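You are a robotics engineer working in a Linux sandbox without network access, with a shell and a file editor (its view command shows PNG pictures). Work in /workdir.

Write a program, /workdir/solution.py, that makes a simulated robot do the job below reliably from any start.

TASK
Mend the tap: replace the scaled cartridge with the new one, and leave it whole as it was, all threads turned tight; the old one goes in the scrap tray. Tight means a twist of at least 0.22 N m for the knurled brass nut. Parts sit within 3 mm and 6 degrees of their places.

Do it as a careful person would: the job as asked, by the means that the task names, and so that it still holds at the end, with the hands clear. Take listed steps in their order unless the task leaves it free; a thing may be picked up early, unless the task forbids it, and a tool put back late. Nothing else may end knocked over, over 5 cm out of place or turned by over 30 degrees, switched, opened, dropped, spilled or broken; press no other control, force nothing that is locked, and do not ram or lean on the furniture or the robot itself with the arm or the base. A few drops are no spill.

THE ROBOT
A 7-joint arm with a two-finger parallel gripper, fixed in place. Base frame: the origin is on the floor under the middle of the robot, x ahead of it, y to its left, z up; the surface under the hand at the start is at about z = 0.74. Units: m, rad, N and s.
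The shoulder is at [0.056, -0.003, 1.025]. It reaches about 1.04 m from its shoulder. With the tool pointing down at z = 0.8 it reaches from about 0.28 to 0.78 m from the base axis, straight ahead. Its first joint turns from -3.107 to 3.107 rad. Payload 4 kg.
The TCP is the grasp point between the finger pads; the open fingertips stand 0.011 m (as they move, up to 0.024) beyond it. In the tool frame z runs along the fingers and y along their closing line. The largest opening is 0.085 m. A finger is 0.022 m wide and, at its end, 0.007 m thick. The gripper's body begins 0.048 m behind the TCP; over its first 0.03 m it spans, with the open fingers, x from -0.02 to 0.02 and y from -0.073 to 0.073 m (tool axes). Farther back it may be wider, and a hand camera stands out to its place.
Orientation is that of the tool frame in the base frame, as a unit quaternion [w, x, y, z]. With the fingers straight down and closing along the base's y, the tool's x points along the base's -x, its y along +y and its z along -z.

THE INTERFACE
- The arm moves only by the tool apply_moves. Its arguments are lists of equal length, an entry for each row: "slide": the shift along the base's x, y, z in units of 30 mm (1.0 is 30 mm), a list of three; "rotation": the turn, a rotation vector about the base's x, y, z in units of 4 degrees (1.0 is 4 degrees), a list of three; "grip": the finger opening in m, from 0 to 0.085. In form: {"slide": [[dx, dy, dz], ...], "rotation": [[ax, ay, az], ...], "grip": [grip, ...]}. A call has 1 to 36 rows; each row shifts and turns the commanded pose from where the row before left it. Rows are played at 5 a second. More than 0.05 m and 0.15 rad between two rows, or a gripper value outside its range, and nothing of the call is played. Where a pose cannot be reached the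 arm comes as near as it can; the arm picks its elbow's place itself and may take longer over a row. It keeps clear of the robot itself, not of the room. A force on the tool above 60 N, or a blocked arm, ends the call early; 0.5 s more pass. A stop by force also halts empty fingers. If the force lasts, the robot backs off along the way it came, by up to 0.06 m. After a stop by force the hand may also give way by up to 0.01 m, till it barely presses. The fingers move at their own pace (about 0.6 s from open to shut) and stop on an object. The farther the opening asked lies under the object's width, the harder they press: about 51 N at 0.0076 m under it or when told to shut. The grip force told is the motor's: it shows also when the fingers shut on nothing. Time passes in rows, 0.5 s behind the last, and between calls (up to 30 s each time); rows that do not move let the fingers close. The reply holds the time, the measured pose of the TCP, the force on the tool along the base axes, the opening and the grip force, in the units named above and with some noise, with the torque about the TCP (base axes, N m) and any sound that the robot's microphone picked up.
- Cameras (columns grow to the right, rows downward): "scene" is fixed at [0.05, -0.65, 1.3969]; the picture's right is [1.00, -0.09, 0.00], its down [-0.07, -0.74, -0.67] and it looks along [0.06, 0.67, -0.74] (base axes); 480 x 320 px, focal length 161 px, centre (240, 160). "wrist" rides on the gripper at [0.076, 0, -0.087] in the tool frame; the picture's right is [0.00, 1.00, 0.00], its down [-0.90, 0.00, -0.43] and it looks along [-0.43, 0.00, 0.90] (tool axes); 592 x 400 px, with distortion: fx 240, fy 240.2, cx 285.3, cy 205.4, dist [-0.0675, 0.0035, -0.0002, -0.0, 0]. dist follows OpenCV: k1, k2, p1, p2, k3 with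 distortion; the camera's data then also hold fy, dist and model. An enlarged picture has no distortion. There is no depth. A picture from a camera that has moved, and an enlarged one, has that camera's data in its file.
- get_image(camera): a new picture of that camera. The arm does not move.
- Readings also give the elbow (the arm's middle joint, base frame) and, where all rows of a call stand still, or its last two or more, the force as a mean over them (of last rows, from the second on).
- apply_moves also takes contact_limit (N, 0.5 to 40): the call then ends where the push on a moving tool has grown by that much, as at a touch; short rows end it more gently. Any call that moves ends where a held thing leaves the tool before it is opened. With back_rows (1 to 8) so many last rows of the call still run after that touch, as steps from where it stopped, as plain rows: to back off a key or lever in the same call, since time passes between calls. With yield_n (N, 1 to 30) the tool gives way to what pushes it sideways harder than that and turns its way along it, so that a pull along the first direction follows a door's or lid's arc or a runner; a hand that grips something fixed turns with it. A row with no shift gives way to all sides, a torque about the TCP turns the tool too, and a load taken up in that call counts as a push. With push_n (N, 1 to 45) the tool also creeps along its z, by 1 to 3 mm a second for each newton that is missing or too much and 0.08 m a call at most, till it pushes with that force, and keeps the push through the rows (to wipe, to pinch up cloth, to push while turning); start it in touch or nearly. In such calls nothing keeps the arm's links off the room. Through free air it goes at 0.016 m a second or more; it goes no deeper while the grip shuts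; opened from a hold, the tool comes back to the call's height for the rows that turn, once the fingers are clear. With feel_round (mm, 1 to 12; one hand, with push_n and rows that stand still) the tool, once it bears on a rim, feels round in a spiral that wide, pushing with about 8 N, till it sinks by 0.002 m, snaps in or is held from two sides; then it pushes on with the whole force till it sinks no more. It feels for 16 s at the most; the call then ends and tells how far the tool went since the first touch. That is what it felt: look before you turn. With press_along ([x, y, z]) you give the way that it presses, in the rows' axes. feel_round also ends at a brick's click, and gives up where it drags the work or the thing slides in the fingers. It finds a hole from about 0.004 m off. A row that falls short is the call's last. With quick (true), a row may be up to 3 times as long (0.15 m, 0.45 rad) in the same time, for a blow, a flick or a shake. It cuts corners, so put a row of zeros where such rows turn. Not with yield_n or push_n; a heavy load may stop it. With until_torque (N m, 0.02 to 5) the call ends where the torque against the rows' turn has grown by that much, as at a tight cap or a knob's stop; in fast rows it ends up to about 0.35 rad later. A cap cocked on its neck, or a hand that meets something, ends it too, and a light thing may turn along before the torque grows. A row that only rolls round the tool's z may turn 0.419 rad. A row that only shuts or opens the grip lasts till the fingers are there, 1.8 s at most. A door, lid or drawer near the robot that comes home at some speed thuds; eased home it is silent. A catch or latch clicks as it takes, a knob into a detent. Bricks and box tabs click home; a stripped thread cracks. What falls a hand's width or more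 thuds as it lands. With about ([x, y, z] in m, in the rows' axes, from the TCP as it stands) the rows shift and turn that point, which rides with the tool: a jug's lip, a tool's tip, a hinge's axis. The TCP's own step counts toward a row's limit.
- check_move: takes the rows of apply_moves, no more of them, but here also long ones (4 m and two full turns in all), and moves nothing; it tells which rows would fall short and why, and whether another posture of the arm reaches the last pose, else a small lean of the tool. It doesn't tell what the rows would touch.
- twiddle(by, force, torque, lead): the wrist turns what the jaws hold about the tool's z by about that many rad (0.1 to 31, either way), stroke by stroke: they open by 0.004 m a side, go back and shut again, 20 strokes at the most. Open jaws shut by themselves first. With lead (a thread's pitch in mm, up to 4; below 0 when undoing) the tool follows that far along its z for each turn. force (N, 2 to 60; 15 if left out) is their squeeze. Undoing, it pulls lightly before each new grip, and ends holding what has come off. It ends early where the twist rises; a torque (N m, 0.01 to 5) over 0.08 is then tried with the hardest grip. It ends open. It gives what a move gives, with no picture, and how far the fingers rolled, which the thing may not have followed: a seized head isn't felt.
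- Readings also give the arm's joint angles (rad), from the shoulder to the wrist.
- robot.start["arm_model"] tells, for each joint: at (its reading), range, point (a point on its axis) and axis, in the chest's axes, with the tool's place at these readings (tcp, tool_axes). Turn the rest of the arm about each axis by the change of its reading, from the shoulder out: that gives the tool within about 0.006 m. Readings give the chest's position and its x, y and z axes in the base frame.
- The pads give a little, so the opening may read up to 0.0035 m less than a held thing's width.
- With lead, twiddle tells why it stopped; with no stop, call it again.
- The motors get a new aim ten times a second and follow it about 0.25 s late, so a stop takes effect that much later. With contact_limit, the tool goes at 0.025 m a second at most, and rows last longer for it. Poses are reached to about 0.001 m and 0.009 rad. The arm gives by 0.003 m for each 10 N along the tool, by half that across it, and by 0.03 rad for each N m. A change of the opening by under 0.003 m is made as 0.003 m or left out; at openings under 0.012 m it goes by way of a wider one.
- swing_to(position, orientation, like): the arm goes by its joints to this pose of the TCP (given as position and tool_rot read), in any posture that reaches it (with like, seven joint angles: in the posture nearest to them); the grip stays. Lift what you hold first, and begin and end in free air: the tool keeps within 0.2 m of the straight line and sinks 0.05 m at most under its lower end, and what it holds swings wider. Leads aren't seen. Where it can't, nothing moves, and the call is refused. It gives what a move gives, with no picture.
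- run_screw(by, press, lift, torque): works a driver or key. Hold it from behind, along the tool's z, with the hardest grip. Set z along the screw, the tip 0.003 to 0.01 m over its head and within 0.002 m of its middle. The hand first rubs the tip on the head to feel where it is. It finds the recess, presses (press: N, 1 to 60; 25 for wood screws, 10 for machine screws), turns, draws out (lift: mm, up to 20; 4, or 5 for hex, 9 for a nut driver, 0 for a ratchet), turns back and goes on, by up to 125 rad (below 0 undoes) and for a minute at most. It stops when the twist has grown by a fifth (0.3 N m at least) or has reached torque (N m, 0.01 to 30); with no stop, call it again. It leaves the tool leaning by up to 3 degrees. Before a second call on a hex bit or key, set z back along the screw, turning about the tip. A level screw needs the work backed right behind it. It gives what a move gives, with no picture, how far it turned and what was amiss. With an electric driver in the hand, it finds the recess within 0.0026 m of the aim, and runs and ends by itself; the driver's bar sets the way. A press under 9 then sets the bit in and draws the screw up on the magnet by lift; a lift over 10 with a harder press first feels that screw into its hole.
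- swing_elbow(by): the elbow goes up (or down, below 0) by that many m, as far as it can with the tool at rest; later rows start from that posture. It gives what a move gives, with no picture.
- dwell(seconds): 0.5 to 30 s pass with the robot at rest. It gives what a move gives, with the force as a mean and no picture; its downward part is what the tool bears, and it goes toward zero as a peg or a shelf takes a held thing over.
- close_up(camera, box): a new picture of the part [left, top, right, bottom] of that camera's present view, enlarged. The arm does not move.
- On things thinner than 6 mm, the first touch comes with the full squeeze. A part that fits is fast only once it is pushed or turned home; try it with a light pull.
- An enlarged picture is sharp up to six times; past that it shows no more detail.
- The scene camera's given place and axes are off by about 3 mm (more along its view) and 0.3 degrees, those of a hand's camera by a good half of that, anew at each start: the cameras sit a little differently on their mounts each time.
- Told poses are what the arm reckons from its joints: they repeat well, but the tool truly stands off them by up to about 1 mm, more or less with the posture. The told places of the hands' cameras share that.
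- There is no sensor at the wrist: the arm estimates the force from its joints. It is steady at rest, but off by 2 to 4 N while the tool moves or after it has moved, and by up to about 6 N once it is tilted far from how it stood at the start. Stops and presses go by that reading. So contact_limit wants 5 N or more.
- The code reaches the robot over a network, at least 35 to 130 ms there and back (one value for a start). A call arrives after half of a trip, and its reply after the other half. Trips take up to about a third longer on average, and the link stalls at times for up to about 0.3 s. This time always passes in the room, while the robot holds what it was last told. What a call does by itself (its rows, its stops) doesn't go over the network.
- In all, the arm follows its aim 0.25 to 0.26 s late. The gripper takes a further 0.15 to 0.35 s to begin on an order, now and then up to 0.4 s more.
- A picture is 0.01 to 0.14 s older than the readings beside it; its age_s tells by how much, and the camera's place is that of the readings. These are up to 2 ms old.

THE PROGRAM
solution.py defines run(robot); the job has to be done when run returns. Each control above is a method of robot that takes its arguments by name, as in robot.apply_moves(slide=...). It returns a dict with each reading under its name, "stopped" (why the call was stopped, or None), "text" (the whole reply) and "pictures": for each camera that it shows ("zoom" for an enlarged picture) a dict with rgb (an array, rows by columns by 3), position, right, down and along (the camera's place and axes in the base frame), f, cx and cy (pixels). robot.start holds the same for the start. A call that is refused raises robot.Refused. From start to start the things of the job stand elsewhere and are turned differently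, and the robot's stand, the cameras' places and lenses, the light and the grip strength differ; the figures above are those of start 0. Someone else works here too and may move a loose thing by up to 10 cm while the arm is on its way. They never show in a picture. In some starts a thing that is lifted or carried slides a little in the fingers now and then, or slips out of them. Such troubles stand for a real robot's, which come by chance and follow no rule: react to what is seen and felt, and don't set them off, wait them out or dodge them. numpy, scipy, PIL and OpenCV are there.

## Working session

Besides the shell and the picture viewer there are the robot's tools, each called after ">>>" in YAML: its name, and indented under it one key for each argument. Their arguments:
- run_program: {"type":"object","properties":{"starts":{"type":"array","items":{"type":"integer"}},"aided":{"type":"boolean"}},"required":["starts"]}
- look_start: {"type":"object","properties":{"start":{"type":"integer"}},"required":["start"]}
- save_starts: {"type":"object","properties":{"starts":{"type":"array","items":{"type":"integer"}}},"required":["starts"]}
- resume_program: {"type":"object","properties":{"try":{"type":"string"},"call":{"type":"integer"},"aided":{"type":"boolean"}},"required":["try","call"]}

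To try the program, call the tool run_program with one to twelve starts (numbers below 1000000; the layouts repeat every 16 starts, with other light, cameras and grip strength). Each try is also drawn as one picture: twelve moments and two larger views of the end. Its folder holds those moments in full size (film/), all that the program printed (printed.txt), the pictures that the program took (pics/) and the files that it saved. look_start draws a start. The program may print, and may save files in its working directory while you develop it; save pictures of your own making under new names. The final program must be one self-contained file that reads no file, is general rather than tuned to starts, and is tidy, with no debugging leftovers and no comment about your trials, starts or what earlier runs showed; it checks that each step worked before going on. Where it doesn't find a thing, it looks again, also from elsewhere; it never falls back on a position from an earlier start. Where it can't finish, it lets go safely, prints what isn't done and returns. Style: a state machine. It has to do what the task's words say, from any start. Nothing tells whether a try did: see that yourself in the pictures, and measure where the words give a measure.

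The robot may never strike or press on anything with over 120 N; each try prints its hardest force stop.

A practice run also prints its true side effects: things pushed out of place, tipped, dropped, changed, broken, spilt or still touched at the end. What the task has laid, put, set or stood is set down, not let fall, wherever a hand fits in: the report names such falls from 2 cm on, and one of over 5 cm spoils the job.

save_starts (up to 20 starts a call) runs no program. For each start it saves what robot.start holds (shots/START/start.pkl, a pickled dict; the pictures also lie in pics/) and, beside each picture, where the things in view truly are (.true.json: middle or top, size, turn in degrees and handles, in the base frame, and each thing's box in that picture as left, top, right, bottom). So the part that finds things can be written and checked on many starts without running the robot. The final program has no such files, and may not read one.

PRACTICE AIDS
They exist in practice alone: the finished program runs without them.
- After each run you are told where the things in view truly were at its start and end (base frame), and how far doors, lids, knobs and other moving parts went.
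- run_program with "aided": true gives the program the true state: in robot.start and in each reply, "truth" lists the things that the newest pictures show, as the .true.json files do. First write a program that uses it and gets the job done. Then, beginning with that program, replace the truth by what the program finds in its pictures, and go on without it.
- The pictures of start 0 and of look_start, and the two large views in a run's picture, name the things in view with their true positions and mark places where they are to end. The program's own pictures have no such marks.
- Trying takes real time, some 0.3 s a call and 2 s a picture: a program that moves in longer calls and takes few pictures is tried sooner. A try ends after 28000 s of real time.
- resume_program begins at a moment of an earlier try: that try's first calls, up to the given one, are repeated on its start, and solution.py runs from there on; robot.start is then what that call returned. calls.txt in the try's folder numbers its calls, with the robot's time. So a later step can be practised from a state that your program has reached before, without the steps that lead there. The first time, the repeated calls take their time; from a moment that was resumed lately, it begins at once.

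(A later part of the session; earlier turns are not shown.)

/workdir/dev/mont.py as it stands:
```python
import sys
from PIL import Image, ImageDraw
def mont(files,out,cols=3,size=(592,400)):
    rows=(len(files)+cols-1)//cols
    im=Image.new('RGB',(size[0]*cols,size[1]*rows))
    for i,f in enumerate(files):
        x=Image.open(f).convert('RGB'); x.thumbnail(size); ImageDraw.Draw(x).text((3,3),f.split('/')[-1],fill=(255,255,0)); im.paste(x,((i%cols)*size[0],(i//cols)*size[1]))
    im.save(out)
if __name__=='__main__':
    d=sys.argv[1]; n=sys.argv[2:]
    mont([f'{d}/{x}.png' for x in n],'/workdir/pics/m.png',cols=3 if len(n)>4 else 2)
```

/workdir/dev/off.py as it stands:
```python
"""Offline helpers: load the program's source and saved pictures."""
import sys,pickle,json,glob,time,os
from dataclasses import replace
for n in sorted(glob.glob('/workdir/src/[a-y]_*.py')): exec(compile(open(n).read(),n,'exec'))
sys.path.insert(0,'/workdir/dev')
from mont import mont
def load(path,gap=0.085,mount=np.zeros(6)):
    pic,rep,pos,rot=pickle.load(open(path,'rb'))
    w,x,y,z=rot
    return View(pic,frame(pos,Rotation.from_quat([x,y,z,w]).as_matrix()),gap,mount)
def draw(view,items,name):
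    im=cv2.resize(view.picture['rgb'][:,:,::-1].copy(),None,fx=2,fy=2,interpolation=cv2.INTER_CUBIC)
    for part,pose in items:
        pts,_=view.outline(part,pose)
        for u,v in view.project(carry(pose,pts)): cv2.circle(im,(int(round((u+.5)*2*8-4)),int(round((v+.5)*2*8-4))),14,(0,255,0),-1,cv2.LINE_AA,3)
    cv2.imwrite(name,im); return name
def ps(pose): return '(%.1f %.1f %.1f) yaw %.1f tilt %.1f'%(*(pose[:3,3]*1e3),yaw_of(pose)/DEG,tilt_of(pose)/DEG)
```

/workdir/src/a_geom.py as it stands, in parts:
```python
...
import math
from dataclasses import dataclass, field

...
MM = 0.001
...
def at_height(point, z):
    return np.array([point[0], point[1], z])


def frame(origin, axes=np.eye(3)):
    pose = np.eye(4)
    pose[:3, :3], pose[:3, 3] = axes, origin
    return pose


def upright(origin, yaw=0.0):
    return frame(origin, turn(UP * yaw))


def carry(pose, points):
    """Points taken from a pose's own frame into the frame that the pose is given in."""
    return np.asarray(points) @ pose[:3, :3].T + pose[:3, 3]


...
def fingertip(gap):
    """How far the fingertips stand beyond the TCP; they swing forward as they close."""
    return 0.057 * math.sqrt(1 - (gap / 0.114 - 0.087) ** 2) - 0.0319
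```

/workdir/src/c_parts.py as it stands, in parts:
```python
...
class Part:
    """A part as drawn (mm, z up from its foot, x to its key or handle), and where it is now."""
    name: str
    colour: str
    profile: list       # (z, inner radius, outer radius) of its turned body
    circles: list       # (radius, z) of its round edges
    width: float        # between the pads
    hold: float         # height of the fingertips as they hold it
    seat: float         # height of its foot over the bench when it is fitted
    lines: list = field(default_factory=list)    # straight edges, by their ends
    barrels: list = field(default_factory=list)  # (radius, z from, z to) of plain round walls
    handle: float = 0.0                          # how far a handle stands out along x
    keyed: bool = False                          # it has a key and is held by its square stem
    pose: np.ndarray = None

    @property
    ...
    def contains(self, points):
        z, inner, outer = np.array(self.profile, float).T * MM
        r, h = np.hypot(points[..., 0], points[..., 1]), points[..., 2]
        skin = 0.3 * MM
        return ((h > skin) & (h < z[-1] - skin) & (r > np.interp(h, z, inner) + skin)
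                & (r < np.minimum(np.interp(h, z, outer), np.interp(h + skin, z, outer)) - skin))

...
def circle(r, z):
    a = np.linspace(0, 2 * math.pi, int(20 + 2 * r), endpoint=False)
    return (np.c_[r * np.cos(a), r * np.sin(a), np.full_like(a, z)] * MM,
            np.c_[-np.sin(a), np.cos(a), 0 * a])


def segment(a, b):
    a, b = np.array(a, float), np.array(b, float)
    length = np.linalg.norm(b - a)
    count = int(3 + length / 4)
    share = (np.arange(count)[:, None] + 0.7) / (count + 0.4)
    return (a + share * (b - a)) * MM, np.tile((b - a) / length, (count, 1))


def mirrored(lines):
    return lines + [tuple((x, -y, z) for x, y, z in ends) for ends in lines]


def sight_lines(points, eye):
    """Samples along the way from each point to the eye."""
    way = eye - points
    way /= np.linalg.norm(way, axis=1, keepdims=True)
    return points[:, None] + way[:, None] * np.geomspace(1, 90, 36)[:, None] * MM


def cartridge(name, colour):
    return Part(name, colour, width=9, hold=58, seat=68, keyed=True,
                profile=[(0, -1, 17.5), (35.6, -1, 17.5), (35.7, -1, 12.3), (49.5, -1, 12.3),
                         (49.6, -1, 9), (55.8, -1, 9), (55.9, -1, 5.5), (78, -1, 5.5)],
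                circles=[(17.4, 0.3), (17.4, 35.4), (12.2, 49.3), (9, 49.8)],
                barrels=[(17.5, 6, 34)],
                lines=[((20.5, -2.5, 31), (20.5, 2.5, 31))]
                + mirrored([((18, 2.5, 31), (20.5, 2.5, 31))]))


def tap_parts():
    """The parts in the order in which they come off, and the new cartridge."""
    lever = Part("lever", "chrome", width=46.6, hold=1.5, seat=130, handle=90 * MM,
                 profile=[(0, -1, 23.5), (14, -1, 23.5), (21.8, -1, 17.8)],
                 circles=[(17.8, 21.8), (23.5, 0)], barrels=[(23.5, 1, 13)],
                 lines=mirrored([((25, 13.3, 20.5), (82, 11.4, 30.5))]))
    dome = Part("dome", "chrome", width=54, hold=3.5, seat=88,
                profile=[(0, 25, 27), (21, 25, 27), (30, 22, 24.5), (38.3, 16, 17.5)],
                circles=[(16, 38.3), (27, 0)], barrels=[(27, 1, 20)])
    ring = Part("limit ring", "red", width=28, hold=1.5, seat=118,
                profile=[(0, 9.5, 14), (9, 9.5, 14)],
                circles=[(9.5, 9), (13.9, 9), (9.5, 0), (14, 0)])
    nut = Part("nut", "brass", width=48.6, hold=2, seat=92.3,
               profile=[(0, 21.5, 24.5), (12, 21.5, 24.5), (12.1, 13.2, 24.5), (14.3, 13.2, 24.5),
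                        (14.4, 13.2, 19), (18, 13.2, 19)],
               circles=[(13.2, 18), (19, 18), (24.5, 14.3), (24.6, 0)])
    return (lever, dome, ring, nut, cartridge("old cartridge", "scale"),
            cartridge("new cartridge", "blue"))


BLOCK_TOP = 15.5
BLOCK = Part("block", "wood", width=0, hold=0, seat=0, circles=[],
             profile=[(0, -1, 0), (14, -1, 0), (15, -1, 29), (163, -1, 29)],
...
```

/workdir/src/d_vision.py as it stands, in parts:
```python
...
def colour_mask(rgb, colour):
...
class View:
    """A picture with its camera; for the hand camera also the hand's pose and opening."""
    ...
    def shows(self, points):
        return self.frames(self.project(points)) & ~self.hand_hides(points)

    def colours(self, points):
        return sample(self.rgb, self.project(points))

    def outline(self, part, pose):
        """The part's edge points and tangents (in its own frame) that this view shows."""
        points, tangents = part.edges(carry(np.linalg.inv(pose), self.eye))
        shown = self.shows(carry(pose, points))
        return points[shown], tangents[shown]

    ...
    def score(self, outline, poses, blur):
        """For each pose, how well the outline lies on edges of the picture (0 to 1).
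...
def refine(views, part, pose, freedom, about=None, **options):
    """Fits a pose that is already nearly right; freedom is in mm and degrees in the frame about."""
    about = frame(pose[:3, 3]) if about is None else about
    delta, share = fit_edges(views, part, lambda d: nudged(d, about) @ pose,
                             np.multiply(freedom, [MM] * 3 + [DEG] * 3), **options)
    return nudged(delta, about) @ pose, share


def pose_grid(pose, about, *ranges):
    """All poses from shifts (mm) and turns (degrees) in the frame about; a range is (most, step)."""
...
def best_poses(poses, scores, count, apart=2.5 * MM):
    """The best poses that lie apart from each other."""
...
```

View /workdir/pics/m.png

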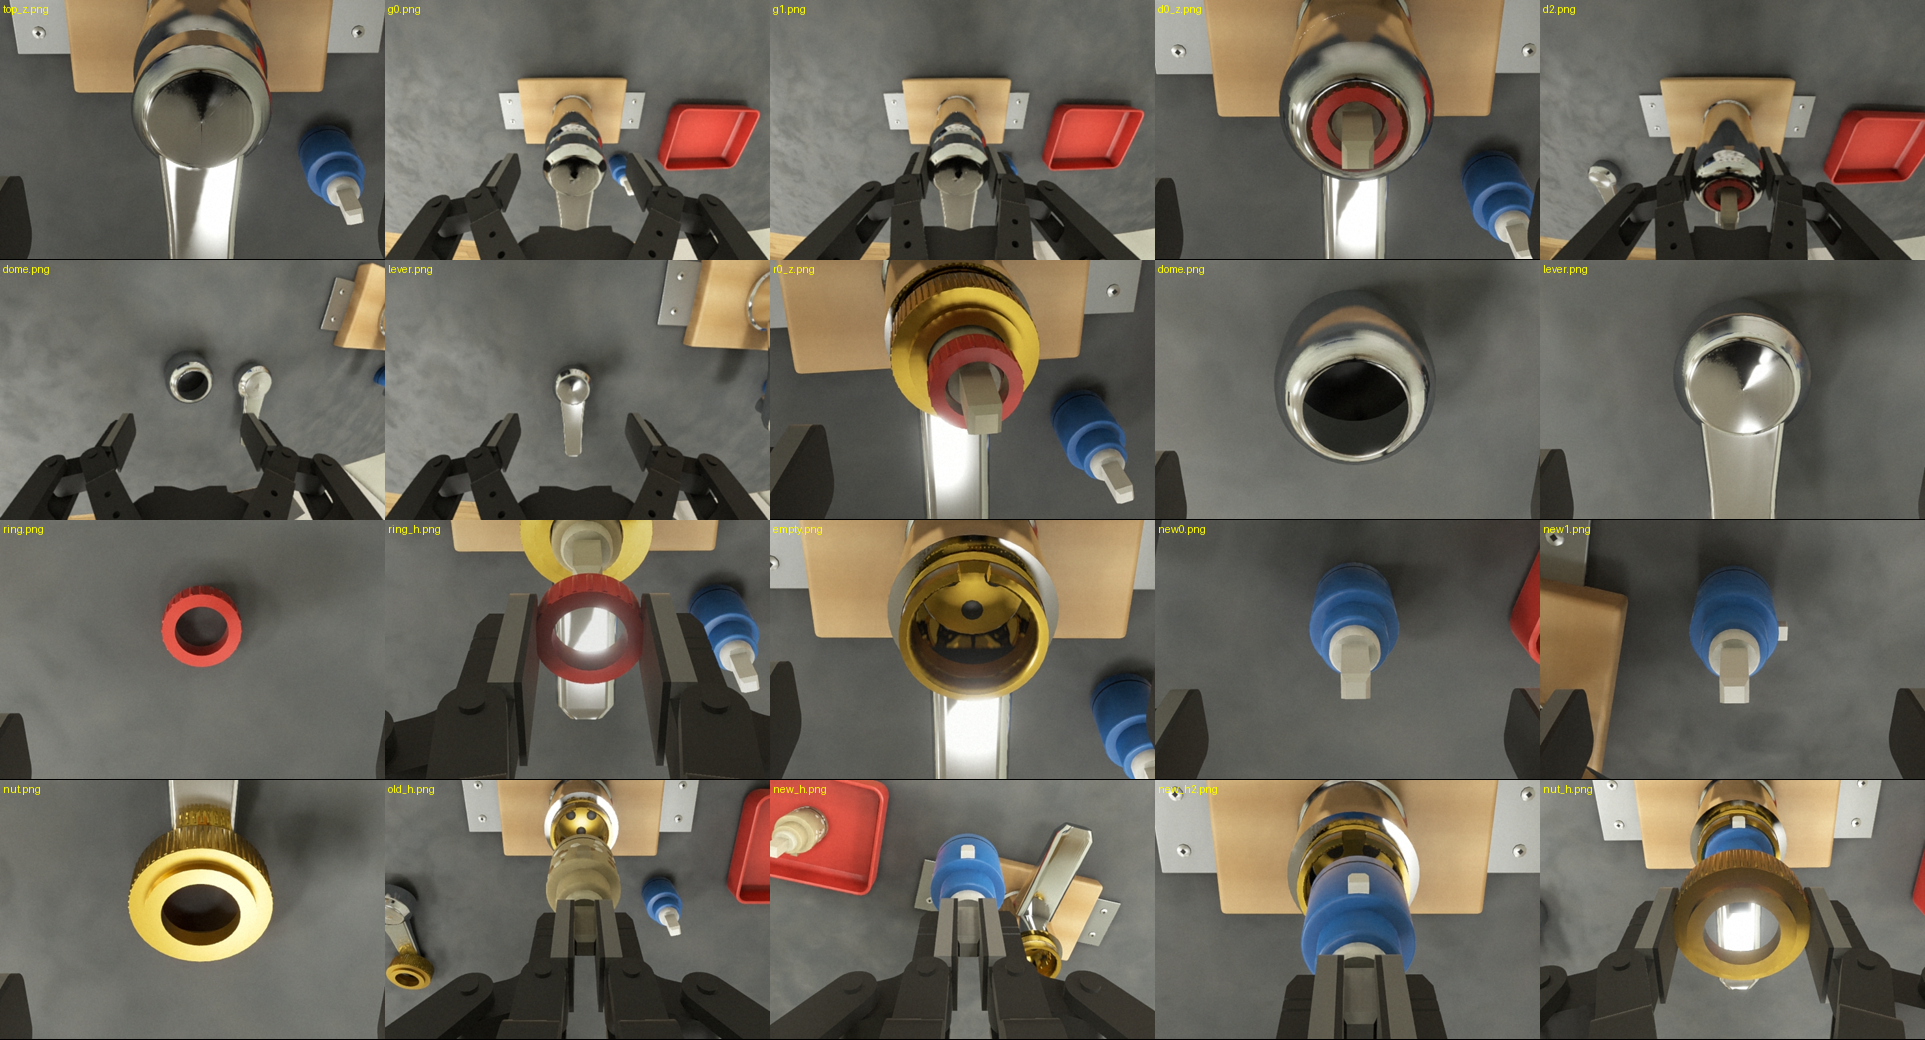

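```bash
cd /workdir; sed -i 's/^from dataclasses import dataclass, field$/from dataclasses import dataclass, field, replace/' src/a_geom.py
cat > src/e_find.py <<'E'


def find_standing(view, part, near, spread):
    """Looks for a part that stands upright within `spread` mm of a pose. Gives its pose and the
    share of its outline that the picture bears out."""
    body = replace(part, lines=[])
    poses = pose_grid(near, frame(near[:3, 3]), (spread, 1), (spread, 1), *[FIXED] * 4)
    fits = [(near, 0.0)]
    for pose in best_poses(poses, view.score(view.outline(body, near), poses, 0.7), 4):
        pose, share = refine([view], body, pose, [2, 2, 0.3, 0.01, 0.01, 0.01])
        if part.lines:
            pose, share = refine([view], part, find_yaw(view, part, pose),
                                 [1, 1, 0.3, 0.01, 0.01, 3], windows=(0.8, 0.5, 0.4, 0.4))
        fits.append((pose, share * looks_right(view, part, pose)))
    return max(fits, key=lambda fit: fit[1])


def find_yaw(view, part, pose):
    """Turns a pose about its axis till the handle or the key lies where the picture shows it."""
    poses = pose_grid(pose, pose, *[FIXED] * 5, (180, 1))
    if part.keyed:
        key = np.array([[19.2, y, 31] for y in (-2, -1, 0, 1, 2)]) * MM
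        points = np.array([carry(p, key) for p in poses])
        scores = view.colours(points)[..., 0].mean(axis=1)
        eye = carry(np.linalg.inv(pose), view.eye)
        middles = carry(np.linalg.inv(pose), points[:, 2])
        scores[part.contains(sight_lines(middles, eye)).any(axis=1)] = 0
    else:
        scores = view.score([np.vstack(column) for column in
                             zip(*(segment(*ends) for ends in part.lines))], poses, 0.7)
    return poses[ndimage.gaussian_filter1d(scores, 1.5, mode="wrap").argmax()]


def looks_right(view, part, pose):
    """Whether the part's face has the part's colour."""
    points = circle(*part.face)[0]
    points = points[~part.contains(sight_lines(points, carry(np.linalg.inv(pose), view.eye))).any(1)]
    points = carry(pose, points)
    points = points[view.shows(points)]
    return len(points) > 4 and colour_mask(view.colours(points), part.colour).mean() > 0.4


def find_held(view, part, near, slack):
    """Looks for a part between the pads, where it can slide and swing but not move sideways.
    slack is how far it may be from a pose, in mm and in degrees."""
    pads = view.tool @ frame([0, 0, fingertip(view.gap) - 0.01])
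    slide, swing = slack
    poses = pose_grid(near, pads, (slide, 1), FIXED, (slide, 1), FIXED, (swing, 2), FIXED)
    scores = view.score(view.outline(part, near), poses, 0.6)
    fits = [(near, 0.0)]
    for pose in [near] + best_poses(poses, scores, 4, 1.5 * MM):
        pose, share = refine([view], part, pose, [1.5, 0.5, 1.5, 0.3, 2, 2 * bool(part.lines) + 0.01],
                             about=pads, windows=(0.8, 0.6, 0.4, 0.3, 0.3))
        fits.append((pose, share * looks_right(view, part, pose)))
    return max(fits, key=lambda fit: fit[1])
E
python3 - <<'E'
import re
p='/workdir/src/c_parts.py'; s=open(p).read()
s=s.replace("    width: float        # between the pads\n","    face: tuple         # (radius, z) of a circle on its top that has its colour\n    width: float        # between the pads\n")
s=s.replace('return Part(name, colour, width=9,','return Part(name, colour, face=(15, 35.7), width=9,')
s=s.replace('Part("lever", "chrome", width','Part("lever", "chrome", face=(10, 22), width')
s=s.replace('Part("dome", "chrome", width','Part("dome", "chrome", face=(19, 37), width')
s=s.replace('Part("limit ring", "red", width','Part("limit ring", "red", face=(11.7, 9), width')
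s=s.replace('Part("nut", "brass", width','Part("nut", "brass", face=(16, 18), width')
s=s.replace('Part("block", "wood", width','Part("block", "wood", face=(40, BLOCK_TOP), width')
open(p,'w').write(s)
E
cat > dev/t3.py <<'E'
exec(open('/workdir/dev/off.py').read())
m=np.load('dev/mount0.npy'); lever,dome,ring,nut,old,new=tap_parts()
def onplane(v,z,px):
    p=v.picture; d=v.camera[:3,:3]@[(px[0]-p['cx'])/p['f'],(px[1]-p['cy'])/p['f'],1]; return v.eye+d*(z-v.eye[2])/d[2]
out=[]
T=[('006_start0/dome',dome,0.74,.038,(305,230)),('006_start0/lever',lever,.74,.022,(310,190)),('006_start0/ring',ring,.74,.009,(310,160)),('007_start0/new0',new,.74,.035,(305,160)),('007_start0/new1',new,.74,.035,(305,160)),('007_start0/nut',nut,.74,.018,(305,200)),
('005_start0/top_z',lever,.87,.022,(310,180)),('005_start0/d0_z',dome,.828,.038,(310,190)),('005_start0/r0_z',ring,.858,.009,(310,210)),('014_start0/s_dome',dome,.74,.038,(305,250)),('014_start0/s_lever',lever,.74,.022,(215,205)),('014_start0/s_nut',nut,.74,.018,(310,215))]
for n,part,z,h,px in T:
    v=load('runs/'+n+'.pkl',mount=m); near=upright(at_height(onplane(v,z+h,px),z)+[.003,-.004,0])
    t=time.time(); pose,share=find_standing(v,part,near,12); print(n,ps(pose),round(share,2),'%.2fs'%(time.time()-t))
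    out.append(draw(v,[(part,pose)],'pics/o%d.png'%len(out)))
mont(out,'pics/m.png',cols=4,size=(490,331))
E
python3 dev/t3.py
```

```text
006_start0/dome (594.3 -169.6 739.9) yaw 0.0 tilt 0.0 0.9 0.09s
006_start0/lever (521.6 -241.4 740.1) yaw 132.5 tilt 0.0 0.55 0.19s
006_start0/ring (522.6 -99.5 740.2) yaw 0.0 tilt 0.0 0.85 0.08s
007_start0/new0 (324.1 -443.1 739.9) yaw -147.0 tilt 0.0 0.84 0.13s
007_start0/new1 (324.9 -442.9 739.8) yaw 145.1 tilt 0.0 0.73 0.13s
007_start0/nut (454.0 -171.5 739.9) yaw 0.0 tilt 0.0 0.29 0.10sTraceback (most recent call last):
  File "/workdir/dev/t3.py", line 9, in <module>
    v=load('runs/'+n+'.pkl',mount=m); near=upright(at_height(onplane(v,z+h,px),z)+[.003,-.004,0])
  File "<string>", line 8, in load
ValueError: not enough values to unpack (expected 4, got 2)
```

View /workdir/pics/m.png

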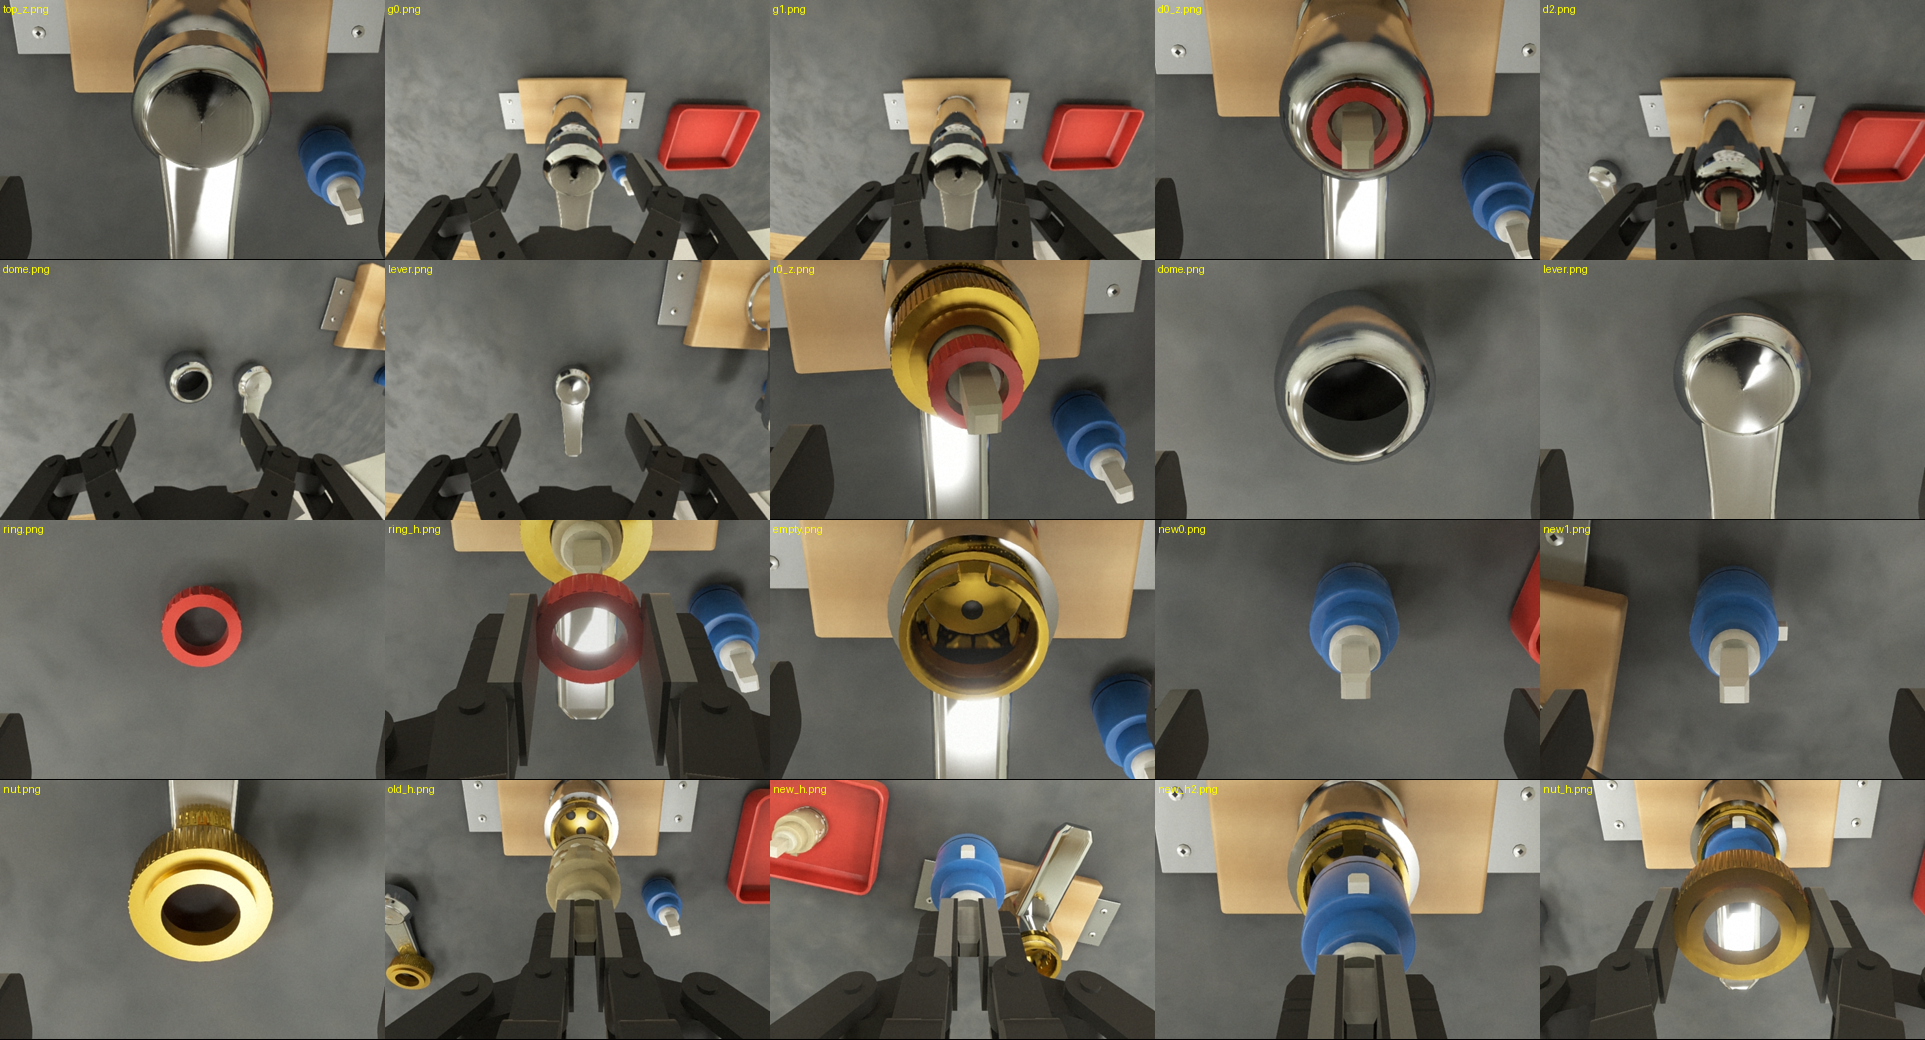

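```bash
cd /workdir; python3 - <<'E'
p='dev/off.py'; s=open(p).read()
s=s.replace("""    pic,rep,pos,rot=pickle.load(open(path,'rb'))
""","""    d=pickle.load(open(path,'rb'))
    if len(d)==2:
        ref=load('/workdir/runs/014_start0/blk135.pkl'); v=View(d[0],None,gap,mount); v.tool=v.told@np.linalg.inv(ref.told)@ref.tool; return v
    pic,rep,pos,rot=d
""")
open(p,'w').write(s)
E
python3 dev/t3.py
```

```text
006_start0/dome (594.3 -169.6 739.9) yaw 0.0 tilt 0.0 0.9 0.08s
006_start0/lever (521.6 -241.4 740.1) yaw 132.5 tilt 0.0 0.55 0.18s
006_start0/ring (522.6 -99.5 740.2) yaw 0.0 tilt 0.0 0.85 0.09s
007_start0/new0 (324.1 -443.1 739.9) yaw -147.0 tilt 0.0 0.84 0.13s
007_start0/new1 (324.9 -442.9 739.8) yaw 145.1 tilt 0.0 0.73 0.13s
007_start0/nut (454.0 -171.5 739.9) yaw 0.0 tilt 0.0 0.29 0.10s
005_start0/top_z (452.6 -451.8 870.0) yaw 135.0 tilt 0.0 0.62 0.18s
005_start0/d0_z (451.8 -454.4 828.0) yaw -0.0 tilt 0.0 0.47 0.07s
005_start0/r0_z (452.0 -452.5 858.1) yaw 0.0 tilt 0.0 0.77 0.09s
014_start0/s_dome (594.4 -170.0 739.9) yaw 0.0 tilt 0.0 0.68 0.07s
014_start0/s_lever (523.4 -241.0 740.3) yaw 135.6 tilt 0.0 0.59 0.18s
014_start0/s_nut (362.1 -196.6 740.0) yaw 0.0 tilt 0.0 0.0 0.09s
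```

View /workdir/pics/m.png

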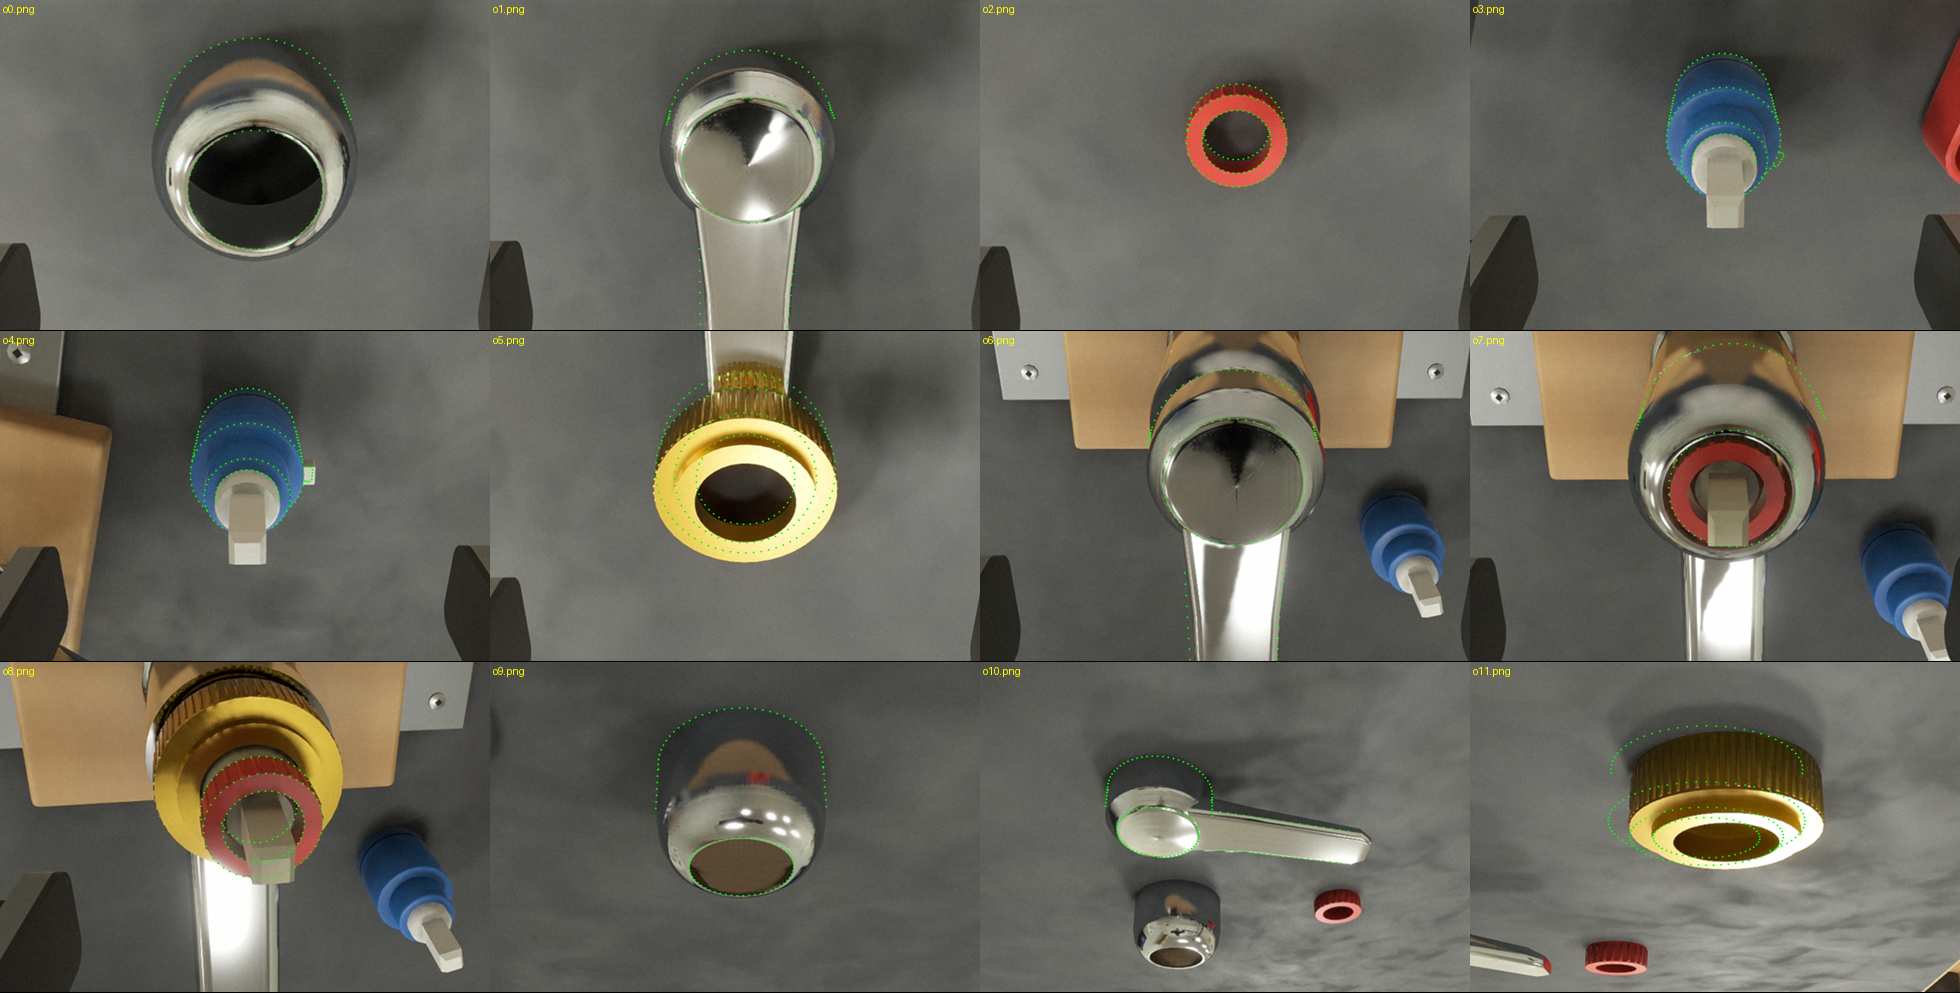

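```bash
cd /workdir; cat > dev/t4.py <<'E'
exec(open('/workdir/dev/off.py').read())
m=np.load('dev/mount0.npy'); lever,dome,ring,nut,old,new=tap_parts()
def rect(v,pose,z,x0,x1,y0,y1,k,name,plane='z'):
    xs=np.arange(x0,x1,1/k); ys=np.arange(y1,y0,-1/k); X,Y=np.meshgrid(xs,ys)
    P=np.stack([X,Y,z+0*X],-1) if plane=='z' else (np.stack([z+0*X,X,Y],-1) if plane=='x' else np.stack([X,z+0*X,Y],-1))
    im=v.colours(carry(pose,P*MM)).astype(np.uint8)[:,:,::-1].copy()
    for x in range(int(np.ceil(x0/5)*5),int(x1),5): cv2.line(im,(int((x-x0)*k),0),(int((x-x0)*k),8),(0,255,0)); cv2.putText(im,str(x),(int((x-x0)*k)-6,20),0,.35,(0,255,0))
    for y in range(int(np.ceil(y0/5)*5),int(y1),5): cv2.line(im,(0,int((y1-y)*k)),(8,int((y1-y)*k)),(0,255,0)); cv2.putText(im,str(y),(10,int((y1-y)*k)+4),0,.35,(0,255,0))
    cv2.imwrite(name,im); return name
out=[]
v=load('runs/007_start0/new1.pkl',mount=m); print(ps(v.tool)); P=upright([.3249,-.4429,.74],149*DEG)
out.append(rect(v,P,0,0,30,15,45,14,'pics/o0.png','y')); out.append(rect(v,P,31,0,30,-15,15,14,'pics/o1.png'))
for n,g in (('new_h',.009),('new_h2',.009)):
    v=load(f'runs/008_start0/{n}.pkl',g,m); near=v.tool@frame([0,0,fingertip(g)+.058],np.diag([1.,-1,-1])); pose,sh=find_held(v,new,near,(8,8)); print(n,np.round((np.linalg.inv(v.tool)@pose)[:3,3]*1e3,1),ps(pose),sh)
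    out.append(rect(v,pose,20.5,-15,15,15,45,14,f'pics/o{len(out)}.png','x'))
    out.append(draw(v,[(new,pose)],f'pics/o{len(out)}.png'))
mont(out,'pics/m.png',cols=3,size=(592,420))
E
python3 dev/t4.py
```

```text
(323.0 -441.9 839.2) yaw -120.8 tilt 179.9
new_h [-1.   0.1 82.4] (324.3 -443.7 888.7) yaw 148.0 tilt 0.4 0.7142857142857143
new_h2 [-1.5  0.7 83.2] (450.7 -453.1 849.7) yaw -43.0 tilt 0.4 0.7572815533980582
```

View /workdir/pics/m.png

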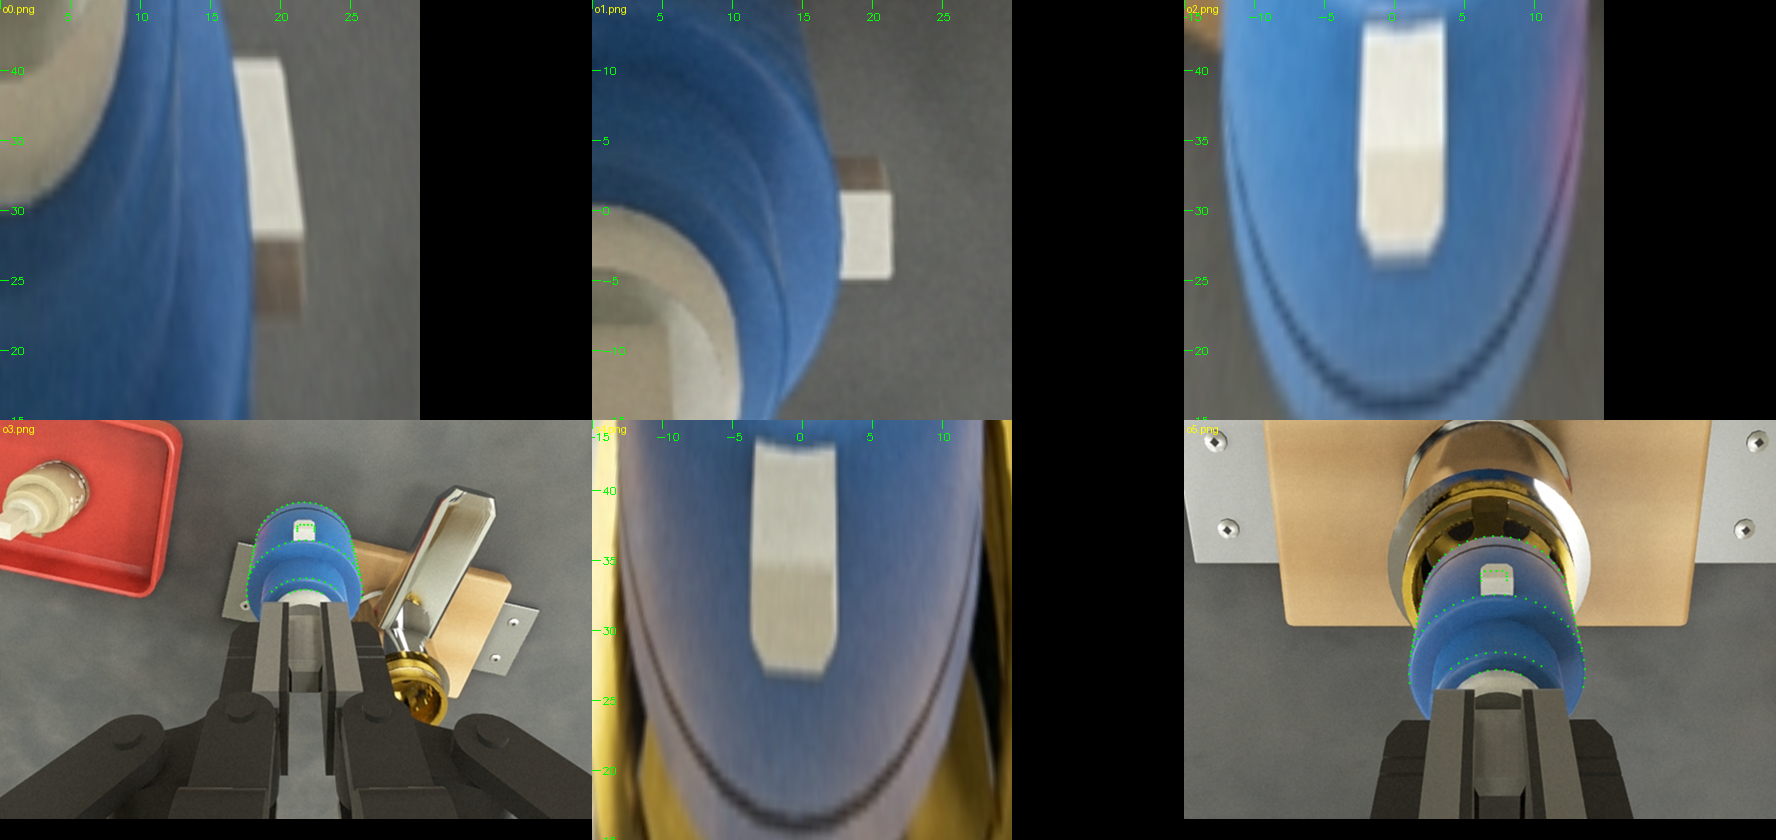

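```bash
cd /workdir; python3 - <<'E'
s=open('dev/t4.py').read()
i=s.index('def rect'); j=s.index('out=[]')
open('dev/off.py','a').write(s[i:j])
p='src/c_parts.py'; s=open(p).read()
s=s.replace("""lines=[((20.5, -2.5, 31), (20.5, 2.5, 31))]
                + mirrored([((18, 2.5, 31), (20.5, 2.5, 31))]))""","""lines=mirrored([((18, 3, KEY_TOP), (20.8, 3, KEY_TOP)),
                                ((20.8, 3, 29), (20.8, 3, KEY_TOP))]))""")
s=s.replace("def cartridge(name","KEY_TOP = 34.5\n\n\ndef cartridge(name")
open(p,'w').write(s)
p='src/e_find.py'; s=open(p).read()
s=s.replace("[[19.2, y, 31] for y in (-2, -1, 0, 1, 2)]","[[19.2, y, KEY_TOP] for y in (-3, -1.5, 0, 1.5, 3)]")
open(p,'w').write(s)
E
cat > dev/t5.py <<'E'
exec(open('/workdir/dev/off.py').read())
m=np.load('dev/mount0.npy'); lever,dome,ring,nut,old,new=tap_parts()
out=[]
T=upright([.4523,-.4529,.87],135*DEG)
for n in ('005_start0/top_z','003_start0/top_z'):
    v=load(f'runs/{n}.pkl',mount=m); print(ps(v.tool),v.eye); out.append(rect(v,T,25,-30,100,-30,30,6,f'pics/o{len(out)}.png'))
v=load('runs/003_start0/side_z.pkl',mount=m); print(ps(v.tool),v.eye); out.append(rect(v,T,0,-30,140,-70,50,4,f'pics/o{len(out)}.png','y'))
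v=load('runs/014_start0/s_lever.pkl',mount=m); P=upright([.5234,-.241,.74],135.6*DEG); print(carry(np.linalg.inv(P),v.eye)); out.append(rect(v,P,0,-30,100,-15,55,6,f'pics/o{len(out)}.png','y'))
v=load('runs/014_start0/blk45.pkl',mount=m); P=upright([.4523,-.4529,.74],135*DEG); out.append(rect(v,P,85,-30,140,-35,35,4.5,f'pics/o{len(out)}.png'))
v=load('runs/014_start0/blk225.pkl',mount=m); out.append(rect(v,P,85,-30,140,-35,35,4.5,f'pics/o{len(out)}.png'))
mont(out,'pics/m.png',cols=2,size=(790,480))
E
python3 dev/t5.py
```

```text
(452.2 -452.5 949.6) yaw -44.9 tilt 179.9 [ 0.50566437 -0.50346566  1.03897246]
(453.6 -452.3 989.6) yaw 135.1 tilt 179.7 [ 0.40024359 -0.40164351  1.0792611 ]
(396.6 -509.5 900.5) yaw -134.7 tilt 151.3 [ 0.32180641 -0.58707572  0.9433365 ]
[0.02976102 0.18303923 0.15882384]
```

View /workdir/pics/m.png

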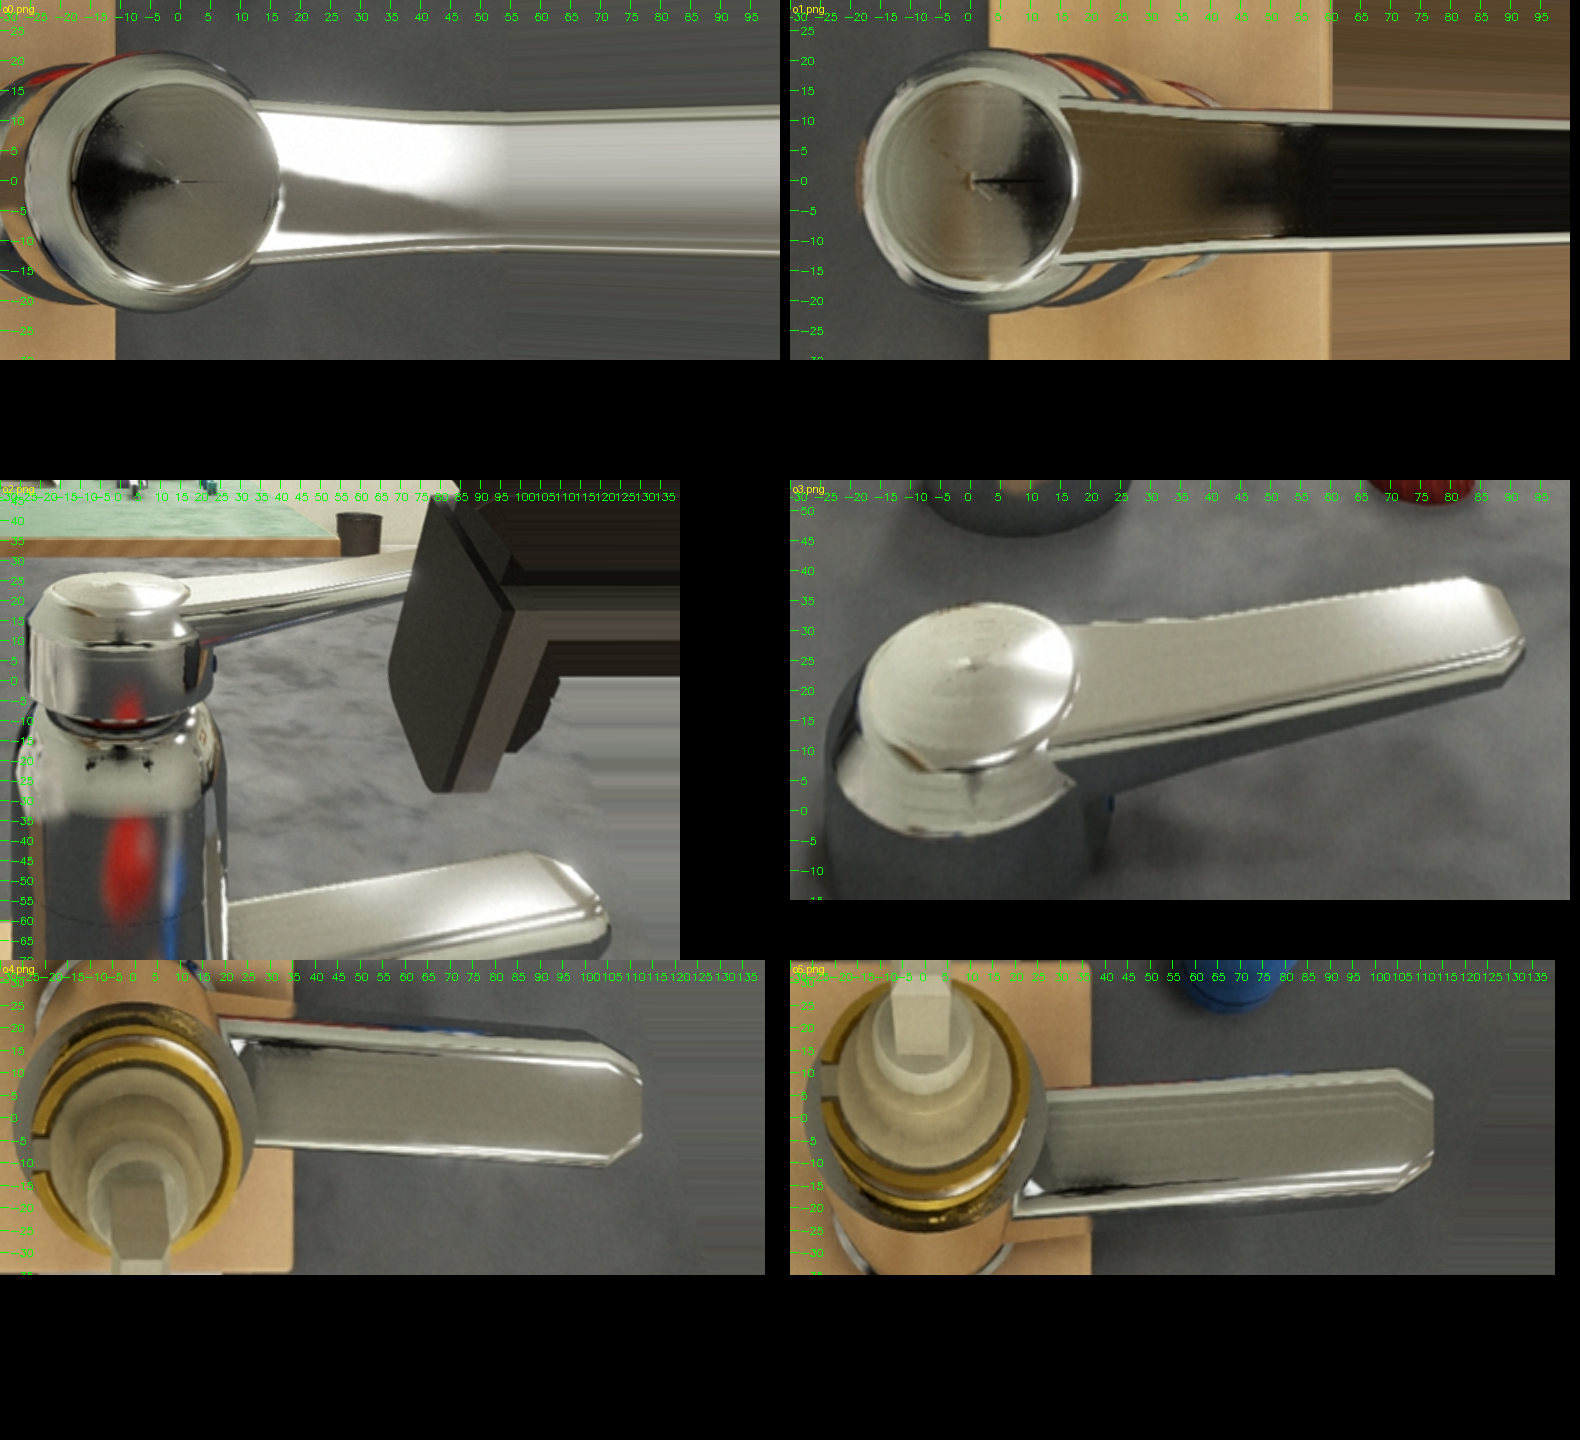

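```bash
cd /workdir; cat dev/e1.py | head -60; ls runs; cat runs/013_start4/printed.txt 2>/dev/null | cut -c1-200 | head -30; ls runs/013* runs/012* -d
```

```text
def run(robot):
    a=Arm(robot)
    T=np.array([0.4525,-0.4526,0.0])
    f=np.array([1,-1,0])/2**.5; l=np.array([-f[1],f[0],0])
    a.go(T+Z(0.94),step=0.005)
    a.go(T+Z(0.94),down(rad(-135)))
    a.go(T+Z(0.94),down(rad(135)))
    N=T-f*0.25+l*0.12
    a.go(N+Z(0.96)); a.go(N+Z(0.775)); a.go(N+Z(0.75),contact_limit=6,step=0.002)
    a.go(grip=0.085); a.go(N+Z(0.96)); a.go(T+Z(0.96))
    for y in (135,45,-30,45,135,225,300):
        a.go(T+Z(0.92),down(rad(y)),hold=2)
        zoom_at(a,T+Z(0.76),95,'blk%d'%y)
    a.go(T+Z(0.92),down(rad(225))); a.go(T+Z(0.92),down(rad(135)))
    a.go(T+Z(0.93),down(rad(135),-rad(30)),hold=2); zoom_at(a,T+Z(0.76),95,'blkt')
    a.go(T+Z(0.96),down(rad(135)))
    def side(P,yaw,name,zc,half=60,z=0.81):
        d=np.array([math.cos(rad(yaw)),math.sin(rad(yaw)),0])
        a.go(P-d*0.07+Z(0.95),down(rad(yaw),rad(0))); a.go(P-d*0.07+Z(0.95),down(rad(yaw),rad(40)))
        a.go(P-d*0.07+Z(z),hold=2); zoom_at(a,P+Z(zc),half,name)
        a.go(P-d*0.07+Z(0.95)); a.go(P-d*0.07+Z(0.95),down(rad(yaw)))
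    side(N,45,'s_nut',0.75,50)
    side(np.array([0.5227,-0.0993,0]),0,'s_ring',0.745,35)
    side(np.array([0.5945,-0.1694,0]),-30,'s_dome',0.76,55)
    a.go(T+Z(0.96),down(rad(45)))
    side(np.array([0.5224,-0.2400,0])-f*0.03,45,'s_lever',0.757,75)
    side(T,45,'s_tap',0.85,75,0.88)
002_start1
003_start0
004_start0
005_start0
006_start0
007_start0
008_start0
009_start0
010_start0
011_start1
011_start2
012_start2
013_start1
013_start2
013_start3
013_start4
014_start0
[-1.833, 0.911, -1.255, 2.107, 1.918, 0.679, -1.388] [-0.035, -0.315, 1.2879]
grip 21s p 376.2 -446.6 890.9 e 0.1 -0.7 0.1 yaw 135.0 tl 26.0 -26.2 F 0.9 0.0 -0.1 M 0.11 0.1 -0.07 g 46.8 49.6
POP -0.1 ['6/0.0', '14/0.1', '19/0.1', '23/0.1']
   T tap lever [0.358, -0.429, 0.946] -135.0 0 [0.929, 0.963]
[-1.827, 1.121, -1.33, 2.128, 2.047, 0.874, -1.391] [-0.0449, -0.3611, 1.2139]
grip 52s p 376.5 -446.8 851.5 e -0.2 -0.5 -0.5 yaw 135.1 tl 25.7 -26.0 F 0.6 1.4 2.4 M -0.07 0.04 -0.05 g 54.0 49.6
POP 2.4 ['5/0.0', '13/0.0']
   T chrome dome [0.381, -0.452, 0.947] -135.0 0 [0.927, 0.966]
runs/012_start2
runs/013_start1
runs/013_start2
runs/013_start3
runs/013_start4
```

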